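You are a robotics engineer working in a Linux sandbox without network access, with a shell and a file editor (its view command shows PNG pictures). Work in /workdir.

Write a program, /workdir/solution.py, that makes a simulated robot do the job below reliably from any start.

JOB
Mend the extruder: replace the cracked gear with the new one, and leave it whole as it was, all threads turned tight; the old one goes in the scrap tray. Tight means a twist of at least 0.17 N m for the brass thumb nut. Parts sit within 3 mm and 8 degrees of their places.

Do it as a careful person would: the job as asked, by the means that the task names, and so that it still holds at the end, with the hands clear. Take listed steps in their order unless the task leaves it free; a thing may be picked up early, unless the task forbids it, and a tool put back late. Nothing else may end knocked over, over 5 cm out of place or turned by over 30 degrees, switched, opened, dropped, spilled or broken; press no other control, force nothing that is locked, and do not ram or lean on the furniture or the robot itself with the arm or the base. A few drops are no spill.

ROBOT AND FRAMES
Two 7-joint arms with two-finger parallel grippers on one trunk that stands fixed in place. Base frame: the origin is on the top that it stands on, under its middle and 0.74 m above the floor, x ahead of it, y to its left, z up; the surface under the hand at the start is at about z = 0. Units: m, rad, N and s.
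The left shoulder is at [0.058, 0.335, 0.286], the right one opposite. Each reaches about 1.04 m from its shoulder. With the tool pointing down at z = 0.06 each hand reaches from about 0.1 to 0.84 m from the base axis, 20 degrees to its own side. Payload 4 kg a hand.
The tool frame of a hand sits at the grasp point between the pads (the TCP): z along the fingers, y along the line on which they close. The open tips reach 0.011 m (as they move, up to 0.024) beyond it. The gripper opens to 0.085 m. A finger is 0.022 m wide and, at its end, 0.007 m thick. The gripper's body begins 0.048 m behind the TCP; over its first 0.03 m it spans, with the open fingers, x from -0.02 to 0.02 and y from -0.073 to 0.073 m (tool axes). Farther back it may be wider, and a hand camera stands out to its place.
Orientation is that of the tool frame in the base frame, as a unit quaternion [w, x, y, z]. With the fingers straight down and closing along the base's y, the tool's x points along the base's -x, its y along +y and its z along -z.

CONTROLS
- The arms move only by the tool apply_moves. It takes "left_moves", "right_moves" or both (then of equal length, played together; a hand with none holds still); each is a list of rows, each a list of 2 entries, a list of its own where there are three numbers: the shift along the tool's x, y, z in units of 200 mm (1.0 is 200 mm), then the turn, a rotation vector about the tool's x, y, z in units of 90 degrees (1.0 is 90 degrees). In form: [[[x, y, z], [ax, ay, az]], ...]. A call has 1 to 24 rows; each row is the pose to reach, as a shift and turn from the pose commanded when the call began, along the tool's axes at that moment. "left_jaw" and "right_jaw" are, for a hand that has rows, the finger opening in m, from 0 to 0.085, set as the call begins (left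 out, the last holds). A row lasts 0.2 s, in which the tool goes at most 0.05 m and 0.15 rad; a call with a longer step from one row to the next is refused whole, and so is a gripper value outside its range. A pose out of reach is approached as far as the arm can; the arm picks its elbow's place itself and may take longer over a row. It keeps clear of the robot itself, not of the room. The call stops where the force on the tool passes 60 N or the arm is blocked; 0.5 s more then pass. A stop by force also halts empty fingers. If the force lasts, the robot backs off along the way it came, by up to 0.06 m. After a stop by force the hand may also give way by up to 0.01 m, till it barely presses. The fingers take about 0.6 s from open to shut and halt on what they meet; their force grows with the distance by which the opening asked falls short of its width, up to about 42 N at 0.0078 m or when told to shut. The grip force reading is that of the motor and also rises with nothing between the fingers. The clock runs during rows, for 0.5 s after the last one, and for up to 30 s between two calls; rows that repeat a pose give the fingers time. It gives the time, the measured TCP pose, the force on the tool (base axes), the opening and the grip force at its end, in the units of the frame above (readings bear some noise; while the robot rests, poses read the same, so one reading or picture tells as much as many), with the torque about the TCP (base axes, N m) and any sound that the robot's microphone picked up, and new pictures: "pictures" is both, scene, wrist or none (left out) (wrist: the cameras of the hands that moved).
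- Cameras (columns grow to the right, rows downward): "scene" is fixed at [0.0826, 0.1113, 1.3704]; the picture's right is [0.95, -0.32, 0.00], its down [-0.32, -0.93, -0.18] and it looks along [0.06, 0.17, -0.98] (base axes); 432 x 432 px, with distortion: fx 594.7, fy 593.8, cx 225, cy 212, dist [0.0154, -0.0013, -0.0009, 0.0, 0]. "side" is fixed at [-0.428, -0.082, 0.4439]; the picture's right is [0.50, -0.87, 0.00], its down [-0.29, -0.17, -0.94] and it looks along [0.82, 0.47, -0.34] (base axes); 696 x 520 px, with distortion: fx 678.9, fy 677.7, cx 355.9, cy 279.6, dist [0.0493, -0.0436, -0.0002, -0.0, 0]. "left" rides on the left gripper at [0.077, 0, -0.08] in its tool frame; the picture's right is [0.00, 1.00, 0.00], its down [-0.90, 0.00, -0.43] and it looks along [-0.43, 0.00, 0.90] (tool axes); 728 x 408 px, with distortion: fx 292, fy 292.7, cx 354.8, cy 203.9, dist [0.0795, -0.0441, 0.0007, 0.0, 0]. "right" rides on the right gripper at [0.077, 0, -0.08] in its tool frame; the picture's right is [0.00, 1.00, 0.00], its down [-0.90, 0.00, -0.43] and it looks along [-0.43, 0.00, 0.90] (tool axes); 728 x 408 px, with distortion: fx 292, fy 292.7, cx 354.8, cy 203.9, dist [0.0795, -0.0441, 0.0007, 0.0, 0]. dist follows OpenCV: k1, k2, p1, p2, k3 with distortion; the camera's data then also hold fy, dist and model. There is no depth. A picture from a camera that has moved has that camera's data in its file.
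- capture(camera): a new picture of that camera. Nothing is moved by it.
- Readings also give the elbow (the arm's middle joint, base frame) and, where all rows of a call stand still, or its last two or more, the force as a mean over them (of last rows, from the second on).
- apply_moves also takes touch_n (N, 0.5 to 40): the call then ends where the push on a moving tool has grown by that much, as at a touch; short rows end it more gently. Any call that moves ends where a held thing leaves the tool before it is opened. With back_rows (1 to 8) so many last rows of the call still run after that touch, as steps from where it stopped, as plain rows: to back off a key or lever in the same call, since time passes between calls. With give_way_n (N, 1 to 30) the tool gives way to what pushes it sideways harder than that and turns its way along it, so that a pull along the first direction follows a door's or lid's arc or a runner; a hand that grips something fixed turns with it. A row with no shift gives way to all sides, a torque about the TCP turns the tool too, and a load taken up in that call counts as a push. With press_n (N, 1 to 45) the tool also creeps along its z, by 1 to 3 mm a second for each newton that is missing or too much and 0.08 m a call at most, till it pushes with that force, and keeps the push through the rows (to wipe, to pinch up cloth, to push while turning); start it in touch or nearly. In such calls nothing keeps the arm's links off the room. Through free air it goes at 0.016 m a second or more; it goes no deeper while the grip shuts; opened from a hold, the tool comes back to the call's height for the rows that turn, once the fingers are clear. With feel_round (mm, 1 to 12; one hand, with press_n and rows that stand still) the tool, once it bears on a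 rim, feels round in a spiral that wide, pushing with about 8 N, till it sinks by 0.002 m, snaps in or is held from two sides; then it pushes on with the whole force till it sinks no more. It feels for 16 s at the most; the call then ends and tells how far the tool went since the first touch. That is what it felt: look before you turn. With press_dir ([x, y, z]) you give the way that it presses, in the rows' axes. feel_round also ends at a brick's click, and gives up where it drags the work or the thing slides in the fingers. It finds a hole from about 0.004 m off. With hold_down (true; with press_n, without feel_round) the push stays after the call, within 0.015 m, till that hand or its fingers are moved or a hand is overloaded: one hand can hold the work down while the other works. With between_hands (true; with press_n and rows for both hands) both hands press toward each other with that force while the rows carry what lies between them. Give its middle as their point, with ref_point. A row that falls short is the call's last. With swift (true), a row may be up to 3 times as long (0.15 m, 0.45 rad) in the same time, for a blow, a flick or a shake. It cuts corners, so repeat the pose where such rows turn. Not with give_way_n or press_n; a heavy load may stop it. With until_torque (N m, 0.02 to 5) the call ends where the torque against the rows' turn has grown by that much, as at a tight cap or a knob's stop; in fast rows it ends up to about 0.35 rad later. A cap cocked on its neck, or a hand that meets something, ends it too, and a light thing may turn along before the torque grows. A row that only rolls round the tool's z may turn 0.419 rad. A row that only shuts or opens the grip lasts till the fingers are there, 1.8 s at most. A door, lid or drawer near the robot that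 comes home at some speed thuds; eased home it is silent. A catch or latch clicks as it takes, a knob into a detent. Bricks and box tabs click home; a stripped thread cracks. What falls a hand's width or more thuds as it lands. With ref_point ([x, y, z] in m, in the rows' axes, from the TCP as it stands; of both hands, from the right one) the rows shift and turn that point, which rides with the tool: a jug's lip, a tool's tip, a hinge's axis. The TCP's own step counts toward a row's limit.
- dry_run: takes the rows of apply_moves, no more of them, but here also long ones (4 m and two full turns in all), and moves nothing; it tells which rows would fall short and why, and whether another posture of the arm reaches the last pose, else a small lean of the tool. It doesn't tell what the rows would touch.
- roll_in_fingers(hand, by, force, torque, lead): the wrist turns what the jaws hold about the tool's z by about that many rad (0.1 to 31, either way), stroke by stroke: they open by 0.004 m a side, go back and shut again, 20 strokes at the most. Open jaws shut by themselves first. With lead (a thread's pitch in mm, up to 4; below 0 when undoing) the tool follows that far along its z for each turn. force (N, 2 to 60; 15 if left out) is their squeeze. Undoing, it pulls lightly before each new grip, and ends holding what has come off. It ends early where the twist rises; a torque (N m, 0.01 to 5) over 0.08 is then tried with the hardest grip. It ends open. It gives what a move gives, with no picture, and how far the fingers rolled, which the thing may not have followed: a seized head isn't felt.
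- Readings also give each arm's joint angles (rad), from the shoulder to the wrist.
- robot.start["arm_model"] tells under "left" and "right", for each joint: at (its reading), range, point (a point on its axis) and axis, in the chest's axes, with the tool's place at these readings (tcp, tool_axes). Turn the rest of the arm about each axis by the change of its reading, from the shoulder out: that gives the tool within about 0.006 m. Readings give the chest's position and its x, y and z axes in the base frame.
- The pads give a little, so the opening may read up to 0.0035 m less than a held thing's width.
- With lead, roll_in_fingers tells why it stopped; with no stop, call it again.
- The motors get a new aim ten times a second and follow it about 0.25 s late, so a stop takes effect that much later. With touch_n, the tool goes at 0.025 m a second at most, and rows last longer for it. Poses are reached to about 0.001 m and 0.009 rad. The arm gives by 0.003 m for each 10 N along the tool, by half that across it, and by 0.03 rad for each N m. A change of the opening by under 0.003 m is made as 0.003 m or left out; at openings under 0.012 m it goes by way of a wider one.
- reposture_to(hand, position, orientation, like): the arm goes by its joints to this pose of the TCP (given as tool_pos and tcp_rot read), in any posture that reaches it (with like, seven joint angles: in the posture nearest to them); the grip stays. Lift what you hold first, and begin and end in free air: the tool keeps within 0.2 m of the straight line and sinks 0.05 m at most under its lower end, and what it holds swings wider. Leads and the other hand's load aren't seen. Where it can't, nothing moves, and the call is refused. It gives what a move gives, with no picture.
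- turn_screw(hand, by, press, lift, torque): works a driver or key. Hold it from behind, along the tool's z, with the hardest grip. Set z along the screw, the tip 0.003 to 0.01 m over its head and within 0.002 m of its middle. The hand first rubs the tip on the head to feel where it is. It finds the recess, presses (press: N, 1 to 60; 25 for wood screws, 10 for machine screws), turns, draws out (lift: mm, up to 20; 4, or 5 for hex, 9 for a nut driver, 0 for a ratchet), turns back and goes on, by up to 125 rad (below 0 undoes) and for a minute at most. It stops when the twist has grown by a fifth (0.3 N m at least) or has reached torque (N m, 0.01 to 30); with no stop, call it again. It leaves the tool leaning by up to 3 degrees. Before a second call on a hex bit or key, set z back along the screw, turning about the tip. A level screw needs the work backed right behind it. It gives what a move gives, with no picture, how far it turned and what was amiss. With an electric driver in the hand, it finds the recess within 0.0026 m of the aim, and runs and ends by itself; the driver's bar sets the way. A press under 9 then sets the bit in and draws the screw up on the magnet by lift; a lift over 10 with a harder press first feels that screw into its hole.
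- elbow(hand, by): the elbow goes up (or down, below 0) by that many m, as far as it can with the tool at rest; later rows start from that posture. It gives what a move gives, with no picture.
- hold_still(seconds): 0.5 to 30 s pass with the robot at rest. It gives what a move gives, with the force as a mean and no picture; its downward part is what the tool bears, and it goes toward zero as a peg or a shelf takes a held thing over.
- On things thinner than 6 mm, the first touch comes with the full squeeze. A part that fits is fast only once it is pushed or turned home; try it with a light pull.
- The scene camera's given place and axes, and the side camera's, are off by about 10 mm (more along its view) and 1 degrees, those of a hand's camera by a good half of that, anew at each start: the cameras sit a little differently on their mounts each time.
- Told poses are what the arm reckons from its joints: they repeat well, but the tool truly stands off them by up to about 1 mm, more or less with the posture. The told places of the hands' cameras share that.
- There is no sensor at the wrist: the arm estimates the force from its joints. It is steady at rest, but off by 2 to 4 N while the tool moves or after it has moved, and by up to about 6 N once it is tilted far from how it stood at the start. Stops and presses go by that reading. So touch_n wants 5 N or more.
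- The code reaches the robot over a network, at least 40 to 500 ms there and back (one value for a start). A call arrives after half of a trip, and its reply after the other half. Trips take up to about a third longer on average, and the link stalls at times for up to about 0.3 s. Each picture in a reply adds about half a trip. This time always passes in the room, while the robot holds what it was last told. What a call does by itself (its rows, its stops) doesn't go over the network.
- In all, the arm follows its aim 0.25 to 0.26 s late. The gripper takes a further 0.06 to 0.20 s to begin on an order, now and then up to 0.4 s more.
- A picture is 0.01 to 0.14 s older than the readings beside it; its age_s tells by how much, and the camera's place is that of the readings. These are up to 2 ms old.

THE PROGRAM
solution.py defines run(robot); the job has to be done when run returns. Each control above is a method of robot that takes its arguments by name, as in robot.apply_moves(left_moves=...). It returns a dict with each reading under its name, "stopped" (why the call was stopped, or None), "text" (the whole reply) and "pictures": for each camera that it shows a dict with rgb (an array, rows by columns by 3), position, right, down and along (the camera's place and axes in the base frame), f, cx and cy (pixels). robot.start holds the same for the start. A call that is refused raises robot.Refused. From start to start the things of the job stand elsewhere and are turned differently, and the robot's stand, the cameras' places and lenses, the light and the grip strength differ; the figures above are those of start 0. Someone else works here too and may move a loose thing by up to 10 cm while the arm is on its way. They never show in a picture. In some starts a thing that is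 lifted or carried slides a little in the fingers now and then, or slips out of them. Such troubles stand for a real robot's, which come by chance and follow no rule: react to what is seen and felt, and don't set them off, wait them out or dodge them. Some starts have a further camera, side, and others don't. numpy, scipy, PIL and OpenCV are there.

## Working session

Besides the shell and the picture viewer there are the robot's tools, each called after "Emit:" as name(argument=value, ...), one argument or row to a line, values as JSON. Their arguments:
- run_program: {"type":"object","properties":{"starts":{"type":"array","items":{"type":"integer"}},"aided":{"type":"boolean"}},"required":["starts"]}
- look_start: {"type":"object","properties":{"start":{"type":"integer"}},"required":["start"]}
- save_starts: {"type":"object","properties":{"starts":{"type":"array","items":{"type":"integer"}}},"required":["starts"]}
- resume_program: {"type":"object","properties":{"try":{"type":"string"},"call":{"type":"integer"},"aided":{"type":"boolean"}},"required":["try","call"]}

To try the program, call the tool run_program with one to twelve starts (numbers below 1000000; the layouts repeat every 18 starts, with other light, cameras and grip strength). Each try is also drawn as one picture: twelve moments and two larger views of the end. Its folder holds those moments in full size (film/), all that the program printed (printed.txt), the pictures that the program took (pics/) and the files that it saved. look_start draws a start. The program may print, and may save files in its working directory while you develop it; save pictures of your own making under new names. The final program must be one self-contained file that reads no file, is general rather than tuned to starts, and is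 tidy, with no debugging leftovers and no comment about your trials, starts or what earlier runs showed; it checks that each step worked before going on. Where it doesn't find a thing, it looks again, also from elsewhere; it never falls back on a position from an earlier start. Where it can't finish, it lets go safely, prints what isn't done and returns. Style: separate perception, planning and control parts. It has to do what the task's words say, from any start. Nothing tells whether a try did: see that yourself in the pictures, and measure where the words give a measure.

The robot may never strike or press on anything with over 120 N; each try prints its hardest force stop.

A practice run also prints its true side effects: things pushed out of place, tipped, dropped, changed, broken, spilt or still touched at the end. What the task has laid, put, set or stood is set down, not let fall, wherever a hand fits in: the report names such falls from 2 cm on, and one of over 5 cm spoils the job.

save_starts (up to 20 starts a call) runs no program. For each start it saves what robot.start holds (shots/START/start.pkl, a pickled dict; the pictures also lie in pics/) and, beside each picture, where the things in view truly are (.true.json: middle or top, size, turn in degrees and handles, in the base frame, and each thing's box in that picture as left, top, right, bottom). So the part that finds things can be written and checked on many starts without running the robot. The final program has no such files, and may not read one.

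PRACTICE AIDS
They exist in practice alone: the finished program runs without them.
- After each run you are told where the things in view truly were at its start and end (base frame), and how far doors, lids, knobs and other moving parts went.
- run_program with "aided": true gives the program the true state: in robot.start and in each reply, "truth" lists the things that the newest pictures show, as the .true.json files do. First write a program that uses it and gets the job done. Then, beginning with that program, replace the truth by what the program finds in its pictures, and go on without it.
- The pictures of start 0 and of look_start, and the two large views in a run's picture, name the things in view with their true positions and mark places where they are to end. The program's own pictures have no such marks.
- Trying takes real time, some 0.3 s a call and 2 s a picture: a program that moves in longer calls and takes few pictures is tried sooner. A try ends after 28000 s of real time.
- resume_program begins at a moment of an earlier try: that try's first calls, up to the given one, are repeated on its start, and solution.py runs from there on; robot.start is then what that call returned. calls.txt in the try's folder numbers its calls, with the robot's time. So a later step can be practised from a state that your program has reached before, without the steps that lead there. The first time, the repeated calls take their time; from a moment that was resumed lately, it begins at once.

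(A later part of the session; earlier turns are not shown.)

```bash
cd /workdir && cat src/p3_perception.py
```

```text
# =============================================================================
# Perception
# =============================================================================

WOOD_TINT = np.array([0.09, -0.19])
"""By how much the table's top differs from grey, in log(red/green) and log(blue/green)."""


class Camera:
    """What has been learnt about one camera: how it sits on its mount and how it shows the table."""

    def __init__(self):
        self.mount = np.zeros(6)
        self.wood = None
        self.calibrated = False

    def learn_colours(self, view):
        """The table's colour is the commonest one that has a grey to go with it."""
        grid = np.stack(np.meshgrid(np.arange(-0.1, 0.6, 0.004), np.arange(-0.5, 0.6, 0.004), 0), -1)[:, :, 0]
        colours, seen = view.sample(grid)
        colours = colours[seen & (colours[..., 2] > 4.2) & (colours[..., 2] < 5.53)]
        bins = np.arange(-0.6, 0.6, 0.01)
        counts = ndimage.gaussian_filter(np.histogram2d(colours[:, 0], colours[:, 1], (bins, bins))[0], 2)
        greys = ndimage.shift(ndimage.gaussian_filter(counts, 2), WOOD_TINT / 0.01, order=1)
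        likely = np.exp(-0.5 * ((bins[:-1] - WOOD_TINT[1]) / 0.15) ** 2)
        score = counts * np.sqrt(greys + 0.002 * counts.max()) * likely
        tint = bins[list(np.unravel_index(score.argmax(), score.shape))] + 0.005
        alike = colours[np.abs(colours[:, :2] - tint).max(1) < 0.05]
        self.wood = np.median(alike, 0) if len(alike) else np.r_[WOOD_TINT, 5.0]


class View:
    """One picture. `hand` and `opening` tell where the fingers hide it, if it is a hand camera's."""

    def __init__(self, picture, camera, hand=None, opening=0.0):
        self.camera = camera
        self.hand = hand
        axes = np.array([picture["right"], picture["down"], picture["along"]], float).T
        self.told = Frame(np.array(picture["position"], float), Rotation.from_matrix(axes).as_matrix())
        self.focus = np.array([picture["f"], picture.get("fy", picture["f"])])
        self.middle = np.array([picture["cx"], picture["cy"]])
        self.distortion = np.array(picture.get("dist", np.zeros(5)), float)
        self.rgb = cv2.GaussianBlur(np.asarray(picture["rgb"], np.float32), (0, 0), 0.6)
        light = np.log(self.rgb + 8)
        self.colours = np.dstack([light[..., 0] - light[..., 1], light[..., 2] - light[..., 1], light[..., 1]])
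        self.clear = np.ones(self.rgb.shape[:2], np.uint8)
        if hand is not None:
            self.hide_fingers(opening)

    @property
    def eye(self):
        return self.told.nudged(self.camera.mount)

    def hide_fingers(self, opening):
        tip = fingertip(opening)
        inner, outer = opening / 2 - 0.0015, opening / 2 + 0.009
        sections = [(tip + 0.001, 0.012, inner, outer), (tip - 0.04, 0.012, inner, outer + 0.006),
                    (tip - 0.045, 0.015, inner, outer + 0.02), (-0.055, 0.02, inner, 0.075)]
        for side, k in itertools.product((-1, 1), range(len(sections) - 1)):
            corners = [(x, side * y, z) for z, half, near, far in sections[k:k + 2]
                       for x in (-half, half) for y in (near, far)]
            self.paint(self.clear, self.hand.outward(corners), 0)

    def paint(self, mask, corners, value):
        if (self.eye.inward(corners)[:, 2] > 0.01).all():
            pixels = np.clip(self.project(corners), -3000, 3000)
            cv2.fillConvexPoly(mask, cv2.convexHull(np.round(pixels).astype(np.int32)), value)

    def project(self, points, eye=None):
        local = (eye or self.eye).inward(points)
        flat = local[..., :2] / np.maximum(local[..., 2:], 1e-4)
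        x, y = flat[..., 0], flat[..., 1]
        k1, k2, p1, p2, k3 = self.distortion
        square = np.minimum(x * x + y * y, 2.0)
        gain = 1 + square * (k1 + square * (k2 + square * k3))
        bent = np.stack([x * gain + 2 * p1 * x * y + p2 * (square + 2 * x * x),
                         y * gain + p1 * (square + 2 * y * y) + 2 * p2 * x * y], -1)
        return np.clip(bent * self.focus + self.middle, -1e4, 1e4)

    def pixel_size(self, point):
        return max(self.eye.inward(point)[2], 0.05) / self.focus[0]

    @staticmethod
    def read(image, pixels, mode=cv2.INTER_LINEAR):
        return cv2.remap(image, pixels.astype(np.float32), None, mode)

    def sample(self, grid):
        """The colours at a grid of points, and which of the points are in sight."""
        pixels = self.project(grid)
        return self.read(self.colours, pixels), self.read(self.clear, pixels, cv2.INTER_NEAREST) > 0

    def tone(self, name, colours, cell=None):
        """How well colours fit a named tone, from 0 to 1."""
        red, blue, light = np.moveaxis(colours - self.camera.wood.astype(np.float32), -1, 0)
        warmth = 1 + 2.04 * red - 4.3 * blue
        hue = 0.9 * red + 0.43 * blue
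        redness = hue + 0.025 * (warmth - 1)
        glare = min(0.24, 5.56 - float(self.camera.wood[2]))
        if name in ("pit", "plain"):
            span = 2 * int(0.0055 / cell) + 1
            hollow = cv2.morphologyEx(light, cv2.MORPH_BLACKHAT, cv2.getStructuringElement(cv2.MORPH_ELLIPSE, (span, span)))
            pit = ramp(hollow, 0.08, 0.45)
            return pit if name == "pit" else 1 - pit
        return {
            "wood": lambda: (ramp(warmth, 0.3, 0.55) * ramp(warmth, 3.0, 2.2) * ramp(np.abs(hue), 0.11, 0.07)
                             * ramp(light, -1.4, -1.0)),
            "orange": lambda: ramp(redness, 0.04, 0.11) * ramp(warmth, 0.7, 1.3),
            "brass": lambda: np.maximum(ramp(redness, -0.01, -0.07) * ramp(warmth, 0.7, 1.3),
                                        0.8 * ramp(light, glare - 0.08, glare)),
            "grey": lambda: ramp(warmth, 0.8, 0.45) * ramp(light, -1.0, -0.6),
            "tan": lambda: ramp(warmth, 0.5, 0.9) * ramp(hue, 0.2, 0.1),
            "slate": lambda: ramp(warmth, 0.6, 0.25) * ramp(light, 0.35, 0.1) * ramp(light, -2.0, -1.6),
            "dark": lambda: ramp(light, -0.15, -0.45),
        }[name]()


UNSEEN = 0.35
"""How well a point that is out of sight counts as fitting any tone."""


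@dataclass
class Sighting:
    frame: Frame
    score: float


def search(view, part, centre, reach, on_table=True, avoid=()):
    """The upright pose within `reach` of `centre`, at its height, at which the part's tones fit best.

    `avoid` lists (place, radius) where it is not to be looked for."""
    cell = max(0.7 * view.pixel_size(centre), part.radius / 50, reach / 400)
    tones = part.tones + ((("wood", part.surround),) if on_table else ())
    margin = int(max(np.hypot(points[:, 0], points[:, 1]).max() for _, points in tones) / cell) + 2
    half = int(reach / cell) + 1 + margin
    steps = np.arange(-half, half + 1) * cell
    grid = np.stack(np.meshgrid(steps, steps, 0, indexing="ij"), -1)[:, :, 0] + centre
    span = min(part.period, np.pi)
    yaws = np.arange(0, span, min(1.5 * cell / part.radius, 5 * DEGREE)) if span else np.zeros(1)

    promise = (np.linalg.norm(grid - centre, axis=-1) <= reach).astype(np.float32)
    for place, radius in avoid:
        promise *= np.linalg.norm((grid - place)[..., :2], axis=-1) > radius
    samples = {z: view.sample(grid + z * UP) for z in {points[0, 2] for _, points in tones}}
    layers = []
    for name, points in tones:
        colours, seen = samples[points[0, 2]]
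        layer = np.where(seen, view.tone(name, colours, cell), UNSEEN).astype(np.float32)
        cells = np.round([points[:, :3] @ turn_z(yaw).T / cell for yaw in yaws]).astype(int)
        kernel = np.zeros((2 * margin + 1,) * 2, np.float32)
        np.add.at(kernel, (cells[..., 0] + margin, cells[..., 1] + margin), 1 / cells[..., 0].size)
        promise *= cv2.filter2D(layer * seen, -1, kernel) + 0.01
        layers.append((layer.ravel(), cells[..., 0] * len(steps) + cells[..., 1]))

    count = min(2500, int((promise > 0).sum()))
    if not count:
        return Sighting(Frame.upright(centre), 0.0)
    places = np.argpartition(-promise.ravel(), count)[:count]
    scores = np.prod([[layer[places[:, None] + offsets].mean(1) for offsets in by_yaw] for layer, by_yaw in layers], 0)
    best_yaw, best_place = np.unravel_index(scores.argmax(), scores.shape)
    points = grid.reshape(-1, 3)[places]
    peak = ((scores[best_yaw] >= 0.95 * scores.max())
            & (np.linalg.norm(points - points[best_place], axis=1) < part.radius / 3))
    return Sighting(Frame.upright(points[peak].mean(0), yaws[best_yaw]), float(scores.max()))


def face_bridge(view, frame, top):
    """Of the bridge's two ways round, the one with the shaft's hole and the screw where they are seen."""
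    marks = spots([(SHAFT_X, 0), (SCREW_X, 0)], 0.0015, top)[:, :3]
    ways = [frame, frame.nudged([0, 0, 0, 0, 0, np.pi])]
    return min(ways, key=lambda way: view.tone("orange", view.sample(way.outward(marks)[None])[0]).sum())


def find_edges(view, rims, frame, eye, span):
    """For each point of the rims the strongest edge within `span` pixels across it."""
    points = frame.outward(rims[:, :3])
    pixels = view.project(points, eye)
    along = view.project(points + 1e-4 * rims[:, 3:] @ frame.axes.T, eye) - pixels
    across = np.c_[along[:, 1], -along[:, 0]] / (np.linalg.norm(along, axis=1, keepdims=True) + 1e-12)
    offsets = np.arange(-span - 1, span + 1.01, 0.5)
    track = pixels[:, None] + offsets[None, :, None] * across[:, None]
    profile = view.read(view.rgb, track)
    clear = view.read(view.clear, track, cv2.INTER_NEAREST)
    slope = np.linalg.norm(profile[:, 2:] - profile[:, :-2], axis=2) * clear[:, 2:] * clear[:, :-2]
    offsets = offsets[1:-1]
    peak = np.argmax((slope * np.exp(-0.5 * (offsets / span) ** 2))[:, 1:-1], 1) + 1
    before, top, after = (slope[np.arange(len(peak)), peak + k] for k in (-1, 0, 1))
    offset = offsets[peak] + 0.25 * (before - after) / np.minimum(before - 2 * top + after, -1e-6)
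    seen = clear[:, clear.shape[1] // 2 - 2:clear.shape[1] // 2 + 3].all(1)
    found = seen & (top >= before) & (top >= after) & (top > 6)
    return pixels + offset[:, None] * across, across, found, seen


# How far a thing may be expected to shift along and turn about its own axes.
ON_A_LEVEL = np.array([0.01, 0.01, 0, 0, 0, 0.2])
IN_THE_AIR = np.array([0.01, 0.01, 0.01, 0.03, 0.03, 0.2])
IN_THE_FINGERS = np.array([0.003, 0.0005, 0.001, 0, 0.03, 0.01])
MOUNT_PLAY = np.array([0.005, 0.005, 0.007, 0.01, 0.01, 0.01])


def settle(misses, values, scatter, outlier):
    """Robust least squares on pixel misses, with a unit prior on each value."""
    for _ in range(5):
        miss = misses(values)
        slopes = np.array([(misses(values + step) - miss) / 1e-4 for step in 1e-4 * np.eye(len(values))])
        weighted = slopes / (1 + (miss / outlier) ** 2) / scatter ** 2
        values = values - np.linalg.solve(weighted @ slopes.T + np.eye(len(values)), weighted @ miss + values)
    return values


def edge_misses(view, part, frame, eye, edges):
    pixels, across, found, _ = edges
    return ((view.project(frame.outward(part.rims[:, :3]), eye) - pixels) * across).sum(1)[found]


def fit(view, part, frame, play=ON_A_LEVEL, spans=(3, 2, 2), pivot=None):
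    """Refines a part's pose so that its rims lie on edges; `play` is along the axes of `pivot`.

    The score is the share of the rims in sight that ends on an edge."""
    free, eye, pivot = np.flatnonzero(play), view.eye, pivot or frame
    local = pivot.relate(frame)

    def pose(values):
        return pivot.nudged(np.bincount(free, values, 6) * play).carry(local)

    values = np.zeros(len(free))
    for span in spans:
        edges = find_edges(view, part.rims, pose(values), eye, span)
        values = settle(lambda v: edge_misses(view, part, pose(v), eye, edges), values, 1.5, span / 4)
    close = (np.abs(edge_misses(view, part, pose(values), eye, edges)) < 0.8).sum()
    return Sighting(pose(values), close / max(edges[3].sum(), 0.4 * len(part.rims)))


def locate(view, part, centre, reach, on_table=True, avoid=()):
    """A part's pose from a hand camera's picture, or None."""
    rough = search(view, part, centre, reach, on_table, avoid)
    if rough.score < part.doubt:
        return None
    frame = rough.frame
    if part.period == FULL_TURN:
        frame = face_bridge(view, frame, BRIDGE_TOP if part is EXTRUDER else part.size[2])
    if view.camera.calibrated:
        fine = fit(view, part, frame, spans=(4, 3, 2, 2))
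    else:
        fine = fit(view, part, frame, IN_THE_AIR, (10, 6, 3, 2) if part.radius > 0.05 else (4, 3, 2, 2))
    return fine if fine.score > 0.4 else None


def locate_in_hand(view, part, in_hand):
    """How a held part lies in the hand now, given how it lay: it may have slid along and turned between the pads."""
    pads = view.hand.nudged([0, 0, fingertip(part.width) - 0.005, 0, 0, 0])
    local = pads.relate(view.hand.carry(in_hand))

    def attempt(along, down, tilt):
        start = pads.nudged([along, 0, down, 0, tilt, 0]).carry(local)
        return fit(view, part, start, IN_THE_FINGERS, (3, 2, 2), pads)

    best = attempt(0, 0, 0)
    if best.score < 0.5:
        tries = itertools.product(np.arange(-3, 4) * 0.002, (0, 0.003), np.arange(-2, 3) * 7 * DEGREE)
        best = max([best] + [attempt(*start) for start in tries], key=lambda sighting: sighting.score)
    return Sighting(view.hand.relate(best.frame), best.score)


def calibrate(views, part, sightings, level):
    """Finds how the camera sits on its mount from views of one upright part, and returns that part's pose."""
    camera, first = views[0].camera, sightings[0].frame
    start = Frame.upright([*first.origin[:2], level], first.yaw)
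    edges = []
    for view, sighting in zip(views, sightings):
        frame = sighting.frame
        surplus = frame.yaw - start.yaw - wrap(frame.yaw - start.yaw, part.period or 1e-9)
        edges.append(find_edges(view, part.rims, frame.nudged([0, 0, 0, 0, 0, -surplus]), view.eye, 2))

    def unpack(values):
        return start.nudged(np.bincount([0, 1, 5], values[:3], 6) * 2 * ON_A_LEVEL), values[3:] * MOUNT_PLAY

    def misses(values):
        frame, mount = unpack(values)
        return np.concatenate([edge_misses(view, part, frame, view.told.nudged(mount), found)
                               for view, found in zip(views, edges)])

    values = np.zeros(9)
    for outlier in (30, 3, 1):
        values = settle(misses, values, 2.5, outlier)
    if np.median(np.abs(misses(values))) > 1.5:
        return None
    frame, camera.mount = unpack(values)
    camera.calibrated = True
    return frame
```

```bash
cd /workdir && cat src/p4_planning.py
```

```text
# =============================================================================
# Planning
#
# A stance is a hand's pose as five numbers: the grasp point's x, y and z, the
# bearing at which the hand's camera stands (yaw), and the lean about the line
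# on which the fingers close, positive with the wrist toward the camera.
# =============================================================================

FINGERS_DOWN = np.diag([1.0, -1.0, -1.0])
HAND_LENGTH = 0.3095
LEANS = np.array([0, 10, -10, 20, -20, 30, -30]) * DEGREE
HOVER = 0.07
ABOVE_ALL = 0.34
FINGER_ROOM = 0.011
POST = (((0, 0, 0), (0, 0, 0.04), 0.052), ((0.035, 0, 0.095), (-0.07, 0, 0.095), 0.036),
        ((0, 0, 0.1), (-0.165, 0, 0.7), 0.026))


def tool_axes(stances):
    return Rotation.from_euler("ZY", np.reshape(stances, (-1, 5))[:, 3:]).as_matrix() @ FINGERS_DOWN


def tool_frame(stance):
    return Frame(np.array(stance[:3]), tool_axes(stance)[0])


def stance_of(frame, near_yaw):
    yaw = bearing(frame.axes[:, 1]) + np.pi / 2
    return np.r_[frame.origin, near_yaw + wrap(yaw - near_yaw), np.arcsin(-frame.axes[2, 0])]


def raised(stance, by):
    return stance + [0, 0, by, 0, 0]


def grip_stance(part, base, yaw, lean):
    """The stance that holds an upright part whose underside's middle is at `base`; all may be arrays."""
    base, yaw = np.asarray(base), np.asarray(yaw)
    behind = fingertip(part.width) - 0.005
    height = part.tip_height + 0.005 * np.cos(lean) + 0.011 * abs(np.sin(lean)) + behind * np.cos(lean)
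    aside = behind * np.sin(lean)
    return np.stack(np.broadcast_arrays(base[..., 0] + aside * np.cos(yaw), base[..., 1] + aside * np.sin(yaw),
                                        base[..., 2] + height, yaw, lean), -1)


def placing_stance(in_hand, base, yaw):
    """The stance that holds a part upright at `base`, given how it lies in the hand."""
    up = in_hand.axes[:, 2]
    stance = np.array([0, 0, 0, yaw, np.arctan2(-up[0], -up[2])])
    stance[:3] = base - tool_axes(stance)[0] @ in_hand.origin
    return stance


def yaw_lead(in_hand):
    """The hand's yaw less that of the part that it holds."""
    return -tool_frame(placing_stance(in_hand, np.zeros(3), 0.0)).carry(in_hand).yaw


def between(start, end, step, turn_step):
    """Stances from after `start` up to `end`, no farther apart than the steps."""
    change = np.asarray(end) - start
    count = int(np.ceil(max(np.linalg.norm(change[:3]) / step, np.linalg.norm(change[3:]) / turn_step, 1e-9)))
    return start + np.arange(1, count + 1)[:, None] / count * change


def hand_balls(opening):
    """The hand as balls in its own frame: x, y, z, radius."""
    balls = [(0, 0, z, 0.044) for z in np.arange(-0.11, -0.32, -0.04)] + [(0.064, 0, -0.095, 0.024), (0.04, 0, -0.12, 0.026)]
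    for side in (-1, 1):
        balls += [(0, side * (opening / 2 + 0.002), fingertip(opening) - 0.01, 0.01),
                  (0, side * (opening / 2 + 0.008), -0.012, 0.014),
                  (0, side * (opening / 2 + 0.016), -0.038, 0.017), (0, side * (0.035 + 0.11 * opening), -0.065, 0.018)]
    return np.array(balls)


def part_balls(part, in_hand):
    """A held part as balls in the hand's frame."""
    length, width, height = part.size
    radius = height / 2
    centres = outline(length / 2 - radius, width / 2 - radius, radius, 4 if length > width else 2, 1)[:, :3]
    return np.c_[in_hand.outward(centres), np.full(len(centres), radius)]


def segment_distance(points, start, end):
    start, along = np.asarray(start, float), np.subtract(end, start)
    share = np.clip((points - start) @ along / (along @ along), 0, 1)
    return np.linalg.norm(points - start - share[..., None] * along, axis=-1)


@dataclass(eq=False)
class Thing:
    """A part and where it is believed to be; `in_the_way` while it stands on the table by itself."""
    part: Part
    frame: Frame
    in_the_way: bool = True

    def distance(self, points):
        length, width, height = self.part.size
        local = self.frame.inward(points)
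        if length == width:
            level = np.maximum(np.hypot(local[..., 0], local[..., 1]) - length / 2, 0)
        else:
            level = np.linalg.norm(np.maximum(np.abs(local[..., :2]) - [length / 2, width / 2], 0), axis=-1)
        return np.hypot(level, np.maximum(local[..., 2] - height, 0))

    def corners(self, margin=0.0):
        length, width, height = self.part.size
        return self.frame.outward(list(itertools.product((-length / 2 - margin, length / 2 + margin),
                                                         (-width / 2 - margin, width / 2 + margin), (0, height))))


class Space:
    """Where there is room: air through which a camera has seen the table, and bare places on the table."""
    LOW = np.array([-0.3, -0.6, 0.005])
    SHAPE = (110, 145, 30)
    CELL = 0.01

    def __init__(self):
        self.cells = self.LOW + self.CELL * np.moveaxis(np.indices(self.SHAPE), 0, -1)
        self.air = np.zeros(self.SHAPE, bool)
        self.bare = np.zeros(self.SHAPE[:2], bool)
        self.depth = self.elbow_room = None

    def absorb(self, view, things):
        wood = (view.tone("wood", view.colours) > 0.5).astype(np.uint8) * view.clear
        wood = cv2.morphologyEx(wood, cv2.MORPH_OPEN, np.ones((5, 5), np.uint8))
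        self.bare |= view.read(wood, view.project(self.cells[:, :, 0] * [1, 1, 0]), cv2.INTER_NEAREST) > 0
        for thing in things:
            view.paint(wood, thing.corners(0.008), 1)
        pixels = view.project(self.cells.reshape(-1, self.SHAPE[2], 3))
        self.air |= view.read(wood * view.clear, pixels, cv2.INTER_NEAREST).reshape(self.SHAPE) > 0
        self.depth = None

    def refresh(self, body):
        if self.depth is None:
            air = self.air.copy()
            for start, end, radius in body:
                air |= segment_distance(self.cells, start, end) < radius + 0.03
            air = np.pad(air, ((0, 0), (0, 0), (0, 8)), constant_values=True)
            self.depth = self.CELL * (ndimage.distance_transform_edt(air) - ndimage.distance_transform_edt(~air))
            self.elbow_room = self.CELL * (ndimage.distance_transform_edt(self.bare) - 0.5)

    def lookup(self, table, points):
        index = np.moveaxis((points - self.LOW) / self.CELL, -1, 0)
        return ndimage.map_coordinates(table, index[:table.ndim], order=1, mode="nearest")


@dataclass
class Grip:
    """How a hand is to hold a part: one lean, and a yaw at each place where it has to be."""
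    side: str
    lean: float
    yaws: list
    cost: float


@dataclass
class Stroke:
    """The yaws between which a hand can turn a nut."""
    side: str
    lean: float
    low: float
    high: float
    pace: float


BARRED = 50.0


class Planner:
    def __init__(self, shoulders):
        self.shoulders = shoulders
        self.space = Space()
        self.things = []
        self.limbs = {side: [] for side in shoulders}
        self.body = list(POST) + [(shoulder * [1, 1, 0], shoulder + 0.02 * UP, 0.047) for shoulder in shoulders.values()]

    def facing(self, side, point):
        return bearing(np.asarray(point)[:3] - self.shoulders[side])

    def yaws(self, side, point, step=15 * DEGREE):
        return self.facing(side, point) + np.arange(-np.pi, np.pi + 1e-6, step)

    def strain(self, side, stances, balls, ignore=()):
        """For each stance how near it is to each limit: 0 with room to spare, 1 at the limit.

        The limits are the robot's own body, reach, the wrist's twist, known things and unseen space."""
        self.space.refresh(self.body)
        shape, stances = np.shape(stances)[:-1], np.reshape(stances, (-1, 5))
        axes = tool_axes(stances)
        points = stances[:, None, :3] + np.einsum("mij,nj->mni", axes, balls[:, :3])

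        def gap(distances):
            return (np.min(distances, 0) - balls[:, 3]).min(1) if len(distances) else np.ones(len(stances))

        others = [limb for other, limbs in self.limbs.items() if other != side for limb in limbs]
        body = gap([segment_distance(points, start, end) - radius for start, end, radius in self.body + others])
        things = gap([thing.distance(points) for thing in self.things if thing.in_the_way and thing not in ignore])
        unseen = gap([self.space.lookup(self.space.depth, points)])
        wrist = stances[:, :3] - HAND_LENGTH * axes[:, :, 2] - self.shoulders[side]
        reach = np.linalg.norm(wrist, axis=1)
        twist = np.abs(stances[:, 3] - np.arctan2(wrist[:, 1], wrist[:, 0]))
        terms = [(0.045 - body) / 0.024, np.maximum(reach - 0.66, 0.32 - reach) / 0.055, (twist / DEGREE - 140) / 40,
                 (0.02 - things) / 0.018, (0.04 - unseen) / 0.03]
        return np.maximum(np.stack(terms, -1), 0).reshape(*shape, -1)

    def cost(self, side, stances, balls, ignore=()):
        strain = self.strain(side, stances, balls, ignore)
        return (np.minimum(strain, 1) ** 2 + 2 * np.clip(strain - 1, 0, 4)).sum(-1) + BARRED * (strain[..., :3] > 1).any(-1)

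    def visit_cost(self, side, part, base, yaws, lean, ignore):
        """What it costs to come down on a part from above."""
        stances = grip_stance(part, base, yaws, lean)
        balls = hand_balls(part.width + FINGER_ROOM)
        return np.maximum(self.cost(side, stances, balls, ignore), self.cost(side, raised(stances, HOVER), balls, ignore))

    def grip_yaws(self, side, part, frame, flip):
        yaws = self.yaws(side, frame.origin)
        if part.period < FULL_TURN:
            return yaws
        middle = self.facing(side, frame.origin)
        return np.array([middle + wrap(frame.yaw + flip - middle)])

    def grips(self, part, places, sides=("left", "right"), leans=LEANS):
        """The grips that serve at all places, best first. A place is a frame and the things to ignore there."""
        grips = []
        for side, lean, flip in itertools.product(sides, leans, (0, np.pi) if part.period == FULL_TURN else (0,)):
            yaws, total = [], 2.5 * abs(lean) + 4 * lean ** 2
            for frame, ignore in places:
                options = self.grip_yaws(side, part, frame, flip)
                costs = self.visit_cost(side, part, frame.origin, options, lean, ignore)
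                costs = costs + 0.03 * np.abs(options - (yaws[-1] if yaws else self.facing(side, frame.origin)))
                yaws.append(options[costs.argmin()])
                total += costs.min()
            if total < BARRED:
                grips.append(Grip(side, lean, yaws, total))
        return sorted(grips, key=lambda grip: grip.cost)

    def strokes(self, base, ignore, sides=("left", "right")):
        """The ways to turn a nut whose underside is at `base`, fastest first."""
        balls, strokes = hand_balls(NUT.width + FINGER_ROOM), []
        for side, lean in itertools.product(sides, np.arange(-30, 31, 5) * DEGREE):
            yaws = self.yaws(side, base, 4 * DEGREE)
            stances = grip_stance(NUT, base, yaws, lean)
            strain = np.maximum(self.strain(side, stances, balls, ignore), self.strain(side, raised(stances, 0.03), balls, ignore))
            for limits, doubt in ((5, 1), (3, 10)):
                runs, count = ndimage.label((strain[:, :limits] <= 1).all(1))
                for run in range(1, count + 1):
                    inside = np.flatnonzero(runs == run)
                    while len(inside) > 50:
                        inside = inside[1:] if strain[inside[0]].sum() > strain[inside[-1]].sum() else inside[:-1]
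                    width = yaws[inside[-1]] - yaws[inside[0]]
                    if width > 35 * DEGREE:
                        pace = (2.5 / width + (2.9 if abs(lean) > DEGREE else 1.0)) * (1 + abs(lean)) * doubt
                        strokes.append(Stroke(side, lean, yaws[inside[0]], yaws[inside[-1]], pace))
        return sorted(strokes, key=lambda stroke: stroke.pace)

    def parking(self, thing, holds, near, shun=()):
        """Places on the table for a thing, best first, each as a frame and the first hold's yaw there.

        A hold is a side, a lean and, for a long part, the hand's yaw less the part's."""
        self.space.refresh(self.body)
        part = thing.part
        length, width, _ = part.size
        steps = np.arange(-0.44, 0.45, 0.02)
        bases = np.array([(near[0] + x, near[1] + y, 0) for x in steps for y in steps])
        for place in shun:
            bases = bases[np.linalg.norm(bases - place * [1, 1, 0], axis=1) > 0.05]
        side, _, offset = holds[0]
        turns = np.arange(0, FULL_TURN, 15 * DEGREE) if length > width else [0.0]
        found = []
        for yaw in turns:
            cores = bases[:, None] + np.linspace(-1, 1, 3)[:, None] * (length - width) / 2 * heading(yaw)
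            room = self.space.lookup(self.space.elbow_room, cores)
            for other in self.things:
                if other.in_the_way and other is not thing:
                    room = np.minimum(room, other.distance(cores) - 0.008)
            room = room.min(1) - width / 2
            costs = 4 * np.linalg.norm(bases - near * [1, 1, 0], axis=1) + 2 * ramp(room, 0.04, 0.012) ** 2
            chosen = np.flatnonzero(room > 0.012)
            chosen = chosen[np.argsort(costs[chosen])[:500 // len(turns) + 40]]
            if not len(chosen):
                continue
            places, costs, first = bases[chosen], costs[chosen], None
            for side, lean, offset in holds:
                middle = np.array([[self.facing(side, place)] for place in places])
                yaws = middle + (wrap(yaw + offset - middle) if length > width else np.arange(-165, 166, 30) * DEGREE)
                visits = self.visit_cost(side, part, places[:, None], yaws, lean, [thing])
                costs = costs + visits.min(1)
                first = yaws[np.arange(len(yaws)), visits.argmin(1)] if first is None else first
            found += [(cost, Frame.upright(place, yaw), hand) for cost, place, hand in zip(costs, places, first)]
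        return [(frame, hand) for cost, frame, hand in sorted(found, key=lambda entry: entry[0]) if cost < BARRED]

    def vantages(self, side, target, height, balls, ahead=0.015, leans=(0.0,)):
        """Stances `height` over a target that lies about `ahead` on the camera's side, with their costs, best first."""
        stances, extra = [], []
        for lean, more, aside, yaw in itertools.product(leans, (-0.02, 0, 0.04), (-0.05, 0, 0.05), self.yaws(side, target)):
            point = target + height * UP - (ahead + more - height * np.tan(lean)) * heading(yaw)
            stances.append([*(point + aside * heading(yaw + np.pi / 2)), yaw, lean])
            extra.append(6 * abs(more) + 6 * abs(aside) + 2 * abs(lean))
        stances = np.array(stances)
        costs = self.cost(side, stances, balls) + extra
        order = [k for k in np.argsort(costs) if costs[k] < BARRED]
        return stances[order], costs[order]

    def routes(self, side, start, end, balls, ignore=()):
        """Ways from one stance to another as lists of corners, best first."""
        line = (end - start)[:3] * [1, 1, 0]
        across = np.cross(UP, line) / max(np.linalg.norm(line), 1e-6) if line.any() else heading(0)
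        along = np.cross(across, UP)
        top = max(start[2], end[2])
        routes = [[end]]
        for height in {top, top + 0.03, max(top, 0.18), max(top, 0.26), max(top, ABOVE_ALL)}:
            first, last = raised(start, height - start[2]), raised(end, height - end[2])
            routes.append([first, last, end])
            for aside, ahead, share in itertools.product((-0.16, -0.08, -0.03, 0, 0.03, 0.08, 0.16), (-0.08, 0, 0.08), (0, 0.5, 1)):
                via = (first + last) / 2 + np.r_[aside * across + ahead * along, 0, 0]
                corners = [np.r_[via[:3], first[3:]], np.r_[via[:3], last[3:]]] if share == 0.5 else \
                    [np.r_[via[:3], first[3:] + share * (last - first)[3:]]]
                routes.append([first, *corners, last, end])
        tracks = [np.vstack([between(a, b, 0.025, 0.25) for a, b in zip([start] + route, route)]) for route in routes]
        strain = self.strain(side, np.vstack(tracks + [start, end]), balls, ignore)
        excess = np.maximum(strain[:-2] - np.maximum(strain[-2:].max(0) + 0.02, 0.4), 0).sum(1)
        costs = [0.02 * len(track) + 0.01 * len(route) + 6 * part.max() + 0.3 * part.sum()
                 for route, track, part in zip(routes, tracks, np.split(excess, np.cumsum([len(t) for t in tracks])))]
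        return [routes[k] for k in np.argsort(costs)]
```

```bash
cd /workdir && cat src/p5_arm.py dev/shim.py
```

```text
# =============================================================================
# Control: one arm
# =============================================================================

class Blocked(Trouble):
    """A hand did not get where it was sent."""


class Dropped(Trouble):
    """A part has left the fingers."""


ROWS_PER_CALL = 22
SHUT = 0.0
WIDE_OPEN = 0.085


class Link:
    """The robot, with its newest readings."""

    def __init__(self, robot):
        self.robot = robot
        self.readings = robot.start

    def act(self, control, **arguments):
        try:
            self.readings = getattr(self.robot, control)(**arguments)
        except self.robot.Refused as refusal:
            raise Blocked(f"{control} was refused: {refusal}") from refusal
        return self.readings["stopped"]

    def picture(self, camera):
        return self.robot.capture(camera=camera)["pictures"][camera]

    def first_shortfall(self, side, rows):
        """The index of the first row that the arm could not reach, or None."""
        try:
            text = self.robot.dry_run(**{f"{side}_moves": rows})["text"]
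        except self.robot.Refused:
            return 0
        found = re.search(r"fall short: rows? (\d+)", text)
        return int(found.group(1)) - 1 if found else None


def rows_from(frame, stances):
    """Stances as the rows of a call that begins at `frame`."""
    rows, before = [], np.zeros(3)
    for stance in stances:
        local = frame.relate(tool_frame(stance))
        vector = turn_vector(local.axes)
        other_way = vector * (1 - FULL_TURN / max(np.linalg.norm(vector), 1e-9))
        before = min((vector, other_way), key=lambda option: np.linalg.norm(option - before))
        rows.append([(local.origin / 0.2).tolist(), (before / (np.pi / 2)).tolist()])
    return rows


class Arm:
    def __init__(self, link, side):
        self.link, self.side = link, side
        self.camera = Camera()
        self.load = None
        self.in_hand = None
        foot = link.robot.start["arm_model"][side]["point"][0]
        self.shoulder = np.array(link.readings["chest position"]) + [foot[0], foot[1], 0]
        twist = self.read("joint angles")[6] * (1 if side == "right" else -1)
        self.aim = stance_of(self.frame, bearing(self.frame.origin - self.shoulder) + twist)
        self.rest = raised(self.aim, max(ABOVE_ALL - self.aim[2], 0))

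    def read(self, name):
        return np.array(self.link.readings[f"{self.side}_{name}"])

    @property
    def frame(self):
        return Frame(self.read("tool_pos"), Rotation.from_quat(np.roll(self.read("tcp_rot"), -1)).as_matrix())

    @property
    def stance(self):
        return stance_of(self.frame, self.aim[3])

    @property
    def opening(self):
        return float(self.read("opening"))

    def balls(self, opening=None):
        balls = hand_balls(opening or self.opening)
        return np.vstack([balls, part_balls(self.load.part, self.in_hand)]) if self.load else balls

    def limbs(self):
        hand, elbow = self.frame, self.read("elbow")
        outward = heading(bearing(hand.origin - self.shoulder) + np.sign(self.shoulder[1]) * np.pi / 2)
        wrist = hand.outward([0, 0, -HAND_LENGTH])
        return [(self.shoulder + 0.03 * outward, elbow, 0.045), (elbow, wrist, 0.05), (wrist, hand.origin, 0.08)]

    def holds(self, part):
        return abs(self.opening - part.width) < 0.0045

    def look(self):
        view = View(self.link.picture(self.side), self.camera, self.frame, self.opening)
        if self.camera.wood is None:
            self.camera.learn_colours(view)
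        return view

    def move(self, stances, jaw=None, strained=False, **options):
        """Plays stances as one call and returns why it was stopped, if it was.

        `strained` says that a force holds the hand off the pose that it was last sent to."""
        start = self.stance
        options[f"{self.side}_moves"] = rows_from(tool_frame(self.aim) if strained else self.frame, stances)
        if jaw is not None:
            options[f"{self.side}_jaw"] = float(jaw)
        stopped = self.link.act("apply_moves", **options)
        self.aim = np.array(stances[-1])
        reached = stance_of(self.frame, (start[3] + self.aim[3]) / 2)
        if stopped or not self.is_at(self.aim, 0.008):
            self.aim = reached
        if self.load and not self.holds(self.load.part):
            self.load.frame, name = self.frame.carry(self.in_hand), self.load.part.name
            self.load = None
            raise Dropped(f"the {name} slipped out of the fingers")
        return stopped

    def is_at(self, stance, within=0.003):
        miss = self.stance - stance
        return np.linalg.norm(miss[:3]) < within and np.linalg.norm(miss[3:]) < 3 * DEGREE

    def go(self, corners, jaw=None):
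        """Moves through free air."""
        stances, here = [], self.stance
        for corner in corners:
            if np.abs(corner - here).max() > 1e-4:
                stances += [*between(here, corner, 0.04, 0.14), corner]
            here = corner
        stances = stances[:-1] or [corners[-1]]
        for part in np.array_split(stances, -(-len(stances) // ROWS_PER_CALL)):
            stopped = self.move(part, jaw)
            if stopped or not self.is_at(part[-1], 0.005):
                raise Blocked(f"the {self.side} hand was held up ({stopped or 'out of reach'})")

    def can_go(self, corners):
        here, stances = self.stance, []
        for corner in corners:
            stances += list(between(here, corner, 0.12, 0.8))
            here = corner
        return self.link.first_shortfall(self.side, rows_from(self.frame, stances[-24:])) is None

    def set_jaw(self, jaw, strained=False):
        self.move([self.aim if strained else self.stance], jaw, strained)

    def descend(self, end):
        """Lowers the hand until it touches, and returns how far over `end` it is then."""
        for _ in range(3):
            height = self.stance[2]
            stopped = self.move(between(self.stance, end, 0.005, 0.1)[:24], touch_n=6)
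            if not stopped or height - self.stance[2] < 0.002 or self.stance[2] - end[2] < 0.008:
                break
        return self.stance[2] - end[2]

    def press(self, stances, force, **options):
        """Plays stances while the hand pushes straight down."""
        self.move(stances, press_n=force, press_dir=(self.frame.axes.T @ -UP).tolist(), **options)
        self.aim = self.stance




# ---- dev shim ----
import pickle as _pickle, time as _time, sys as _sys, traceback as _tb
np.set_printoptions(precision=4, suppress=True, linewidth=200)
_S = dict(n=0, truth=[], pics=0, t0=_time.time())
def _log(*a): print(*a)
def _note_truth(r):
    if r.get('truth'): _S['truth'] = r['truth']
def _where():
    f = _sys._getframe(2); names = []
    while f and len(names) < 9:
        if f.f_code.co_name not in ('<lambda>', 'run', '_run', 'inner', '<module>', 'move', 'act'): names.append(f.f_code.co_name)
        if f.f_code.co_name == 'run': break
        f = f.f_back
    return '<'.join(names[:4])
class _Robot:
    def __init__(s, r): s._r = r; s.start = r.start; s.Refused = r.Refused; _note_truth(r.start)
    def __getattr__(s, name):
        fn = getattr(s._r, name)
        def call(**k):
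            try: r = fn(**k)
            except s.Refused as e:
                _log('REFUSED', name, e, _where()); raise
            _S['n'] += 1; _note_truth(r)
            if name == 'capture':
                _S['pics'] += 1; _S['pic'] = r
                _log('#%d capture %s %s' % (_S['n'], k['camera'], _where()))
            elif name == 'dry_run':
                if 'every row' not in r['text']: _log('#%d dry %s | %s' % (_S['n'], _where(), r['text'][:230].replace('\n', ' ')))
            else:
                h = 'left' if 'left_moves' in k else 'right'
                rows = k.get(h + '_moves', []); o = {a: b for a, b in k.items() if not a.endswith('_moves') and a != 'press_dir'}
                q = r[h + '_tcp_rot']; R = Rotation.from_quat(np.roll(q, -1)).as_matrix(); st = stance_of(Frame(np.array(r[h + '_tool_pos']), R), 0)
                snd = [l for l in r['text'].split('\n') if 'sound' in l or 'heard' in l or 'sank' in l]
                _log('#%d t%.1f %s %s n%d %s p%s y%.1f l%.1f o%.4f F%s T%s q7 %.2f %s %s' % (_S['n'], r['t'], h[0] if name == 'apply_moves' else name, _where(), len(rows), o or '', st[:3], st[3] / DEGREE, st[4] / DEGREE, r[h + '_opening'], r[h + '_force'], r[h + '_torque'], r[h + '_joint angles'][6], ('STOP ' + r['stopped']) if r['stopped'] else '', snd or ''))
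            return r
        return call
_NAMES = {'thumb nut': 'brass thumb nut', 'new gear': 'gear', 'extruder': 'idler bridge'}
def _err(part, frame):
    names = ['gear', 'cracked gear'] if part is GEAR else [_NAMES.get(part.name, part.name)]
    c = frame.outward([0, 0, part.size[2] / 2 if part is not EXTRUDER else 0.055])
    ts = [t for t in _S['truth'] if t['name'] in names and 'centre' in t]
    if not ts: return ''
    t = min(ts, key=lambda t: np.linalg.norm(c - t['centre']))
    return 'ERR %s yaw %.1f (true tilt %s)' % (((c - t['centre']) * 1000).round(1), wrap(frame.yaw - t['yaw'] * DEGREE, part.period or 1e-9) / DEGREE, t.get('tilt'))
_look = Arm.look
def _look2(self):
    v = _look(self)
    _pickle.dump(dict(picture=_S['pic']['pictures'][self.side], truth=_S['pic'].get('truth'), hand=(v.hand.origin, v.hand.axes), opening=self.opening, mount=self.camera.mount.copy(), wood=self.camera.wood, calibrated=self.camera.calibrated,
                      in_hand=(self.in_hand.origin, self.in_hand.axes) if self.load else None, load=self.load.part.name if self.load else None), open('v%03d.pkl' % _S['n'], 'wb'))
    return v
Arm.look = _look2
_search, _locate, _lih, _calibrate, _fit = search, locate, locate_in_hand, calibrate, fit
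def search(view, part, centre, reach, *a, **k):
    r = _search(view, part, centre, reach, *a, **k); _log('   search', part.name, 'reach', reach, 'score %.2f' % r.score, r.frame.origin, _err(part, r.frame) if view.hand is None or part is TRAY else ''); return r
def locate(view, part, *a, **k):
    r = _locate(view, part, *a, **k); _log('   locate', part.name, *(('%.2f' % r.score, r.frame.origin, _err(part, r.frame)) if r else ('NONE',))); return r
def locate_in_hand(view, part, in_hand):
    r = _lih(view, part, in_hand); ch = in_hand.relate(r.frame)
    _log('   in hand', part.name, '%.2f' % r.score, 'change', (ch.origin * 1000).round(1), 'tilt %.1f' % (ch.tilt / DEGREE), _err(part, view.hand.carry(r.frame))); return r
def calibrate(views, part, sightings, level):
    r = _calibrate(views, part, sightings, level); _log('   calibrate', len(views), (views[0].camera.mount * 1000).round(1), *((r.origin, r.yaw / DEGREE, _err(part, r)) if r else ('NONE',))); return r
def fit(view, part, frame, *a, **k):
    r = _fit(view, part, frame, *a, **k)
    if _sys._getframe(1).f_code.co_name == 'note_hold': _log('   hold', part.name, '%.2f' % r.score, 'moved', ((r.frame.origin - frame.origin) * 1000).round(1), 'in hand', (view.hand.inward(r.frame.origin) * 1000).round(1), _err(part, r.frame))
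    return r
_ht = Repair.held_twist
def _ht2(self, arm):
    r = _ht(self, arm); _log('   twist %.2f' % r); return r
Repair.held_twist = _ht2
_fs = Repair.find_stroke
def _fs2(self, base):
    arm, s = _fs(self, base); _log('   stroke lean %.0f from %.0f to %.0f' % (s.lean / DEGREE, s.low / DEGREE, s.high / DEGREE)); return arm, s
Repair.find_stroke = _fs2
_ti = Trouble.__init__
def _ti2(self, *a):
    Exception.__init__(self, *a); _log('   TROUBLE', type(self).__name__, *a)
Trouble.__init__ = _ti2
_run = run
def run(robot):
    try: _run(_Robot(robot))
    finally: _log('real %.0f s, cpu %.0f s, calls %d, pictures %d' % (_time.time() - _S['t0'], _time.process_time(), _S['n'], _S['pics']))
```

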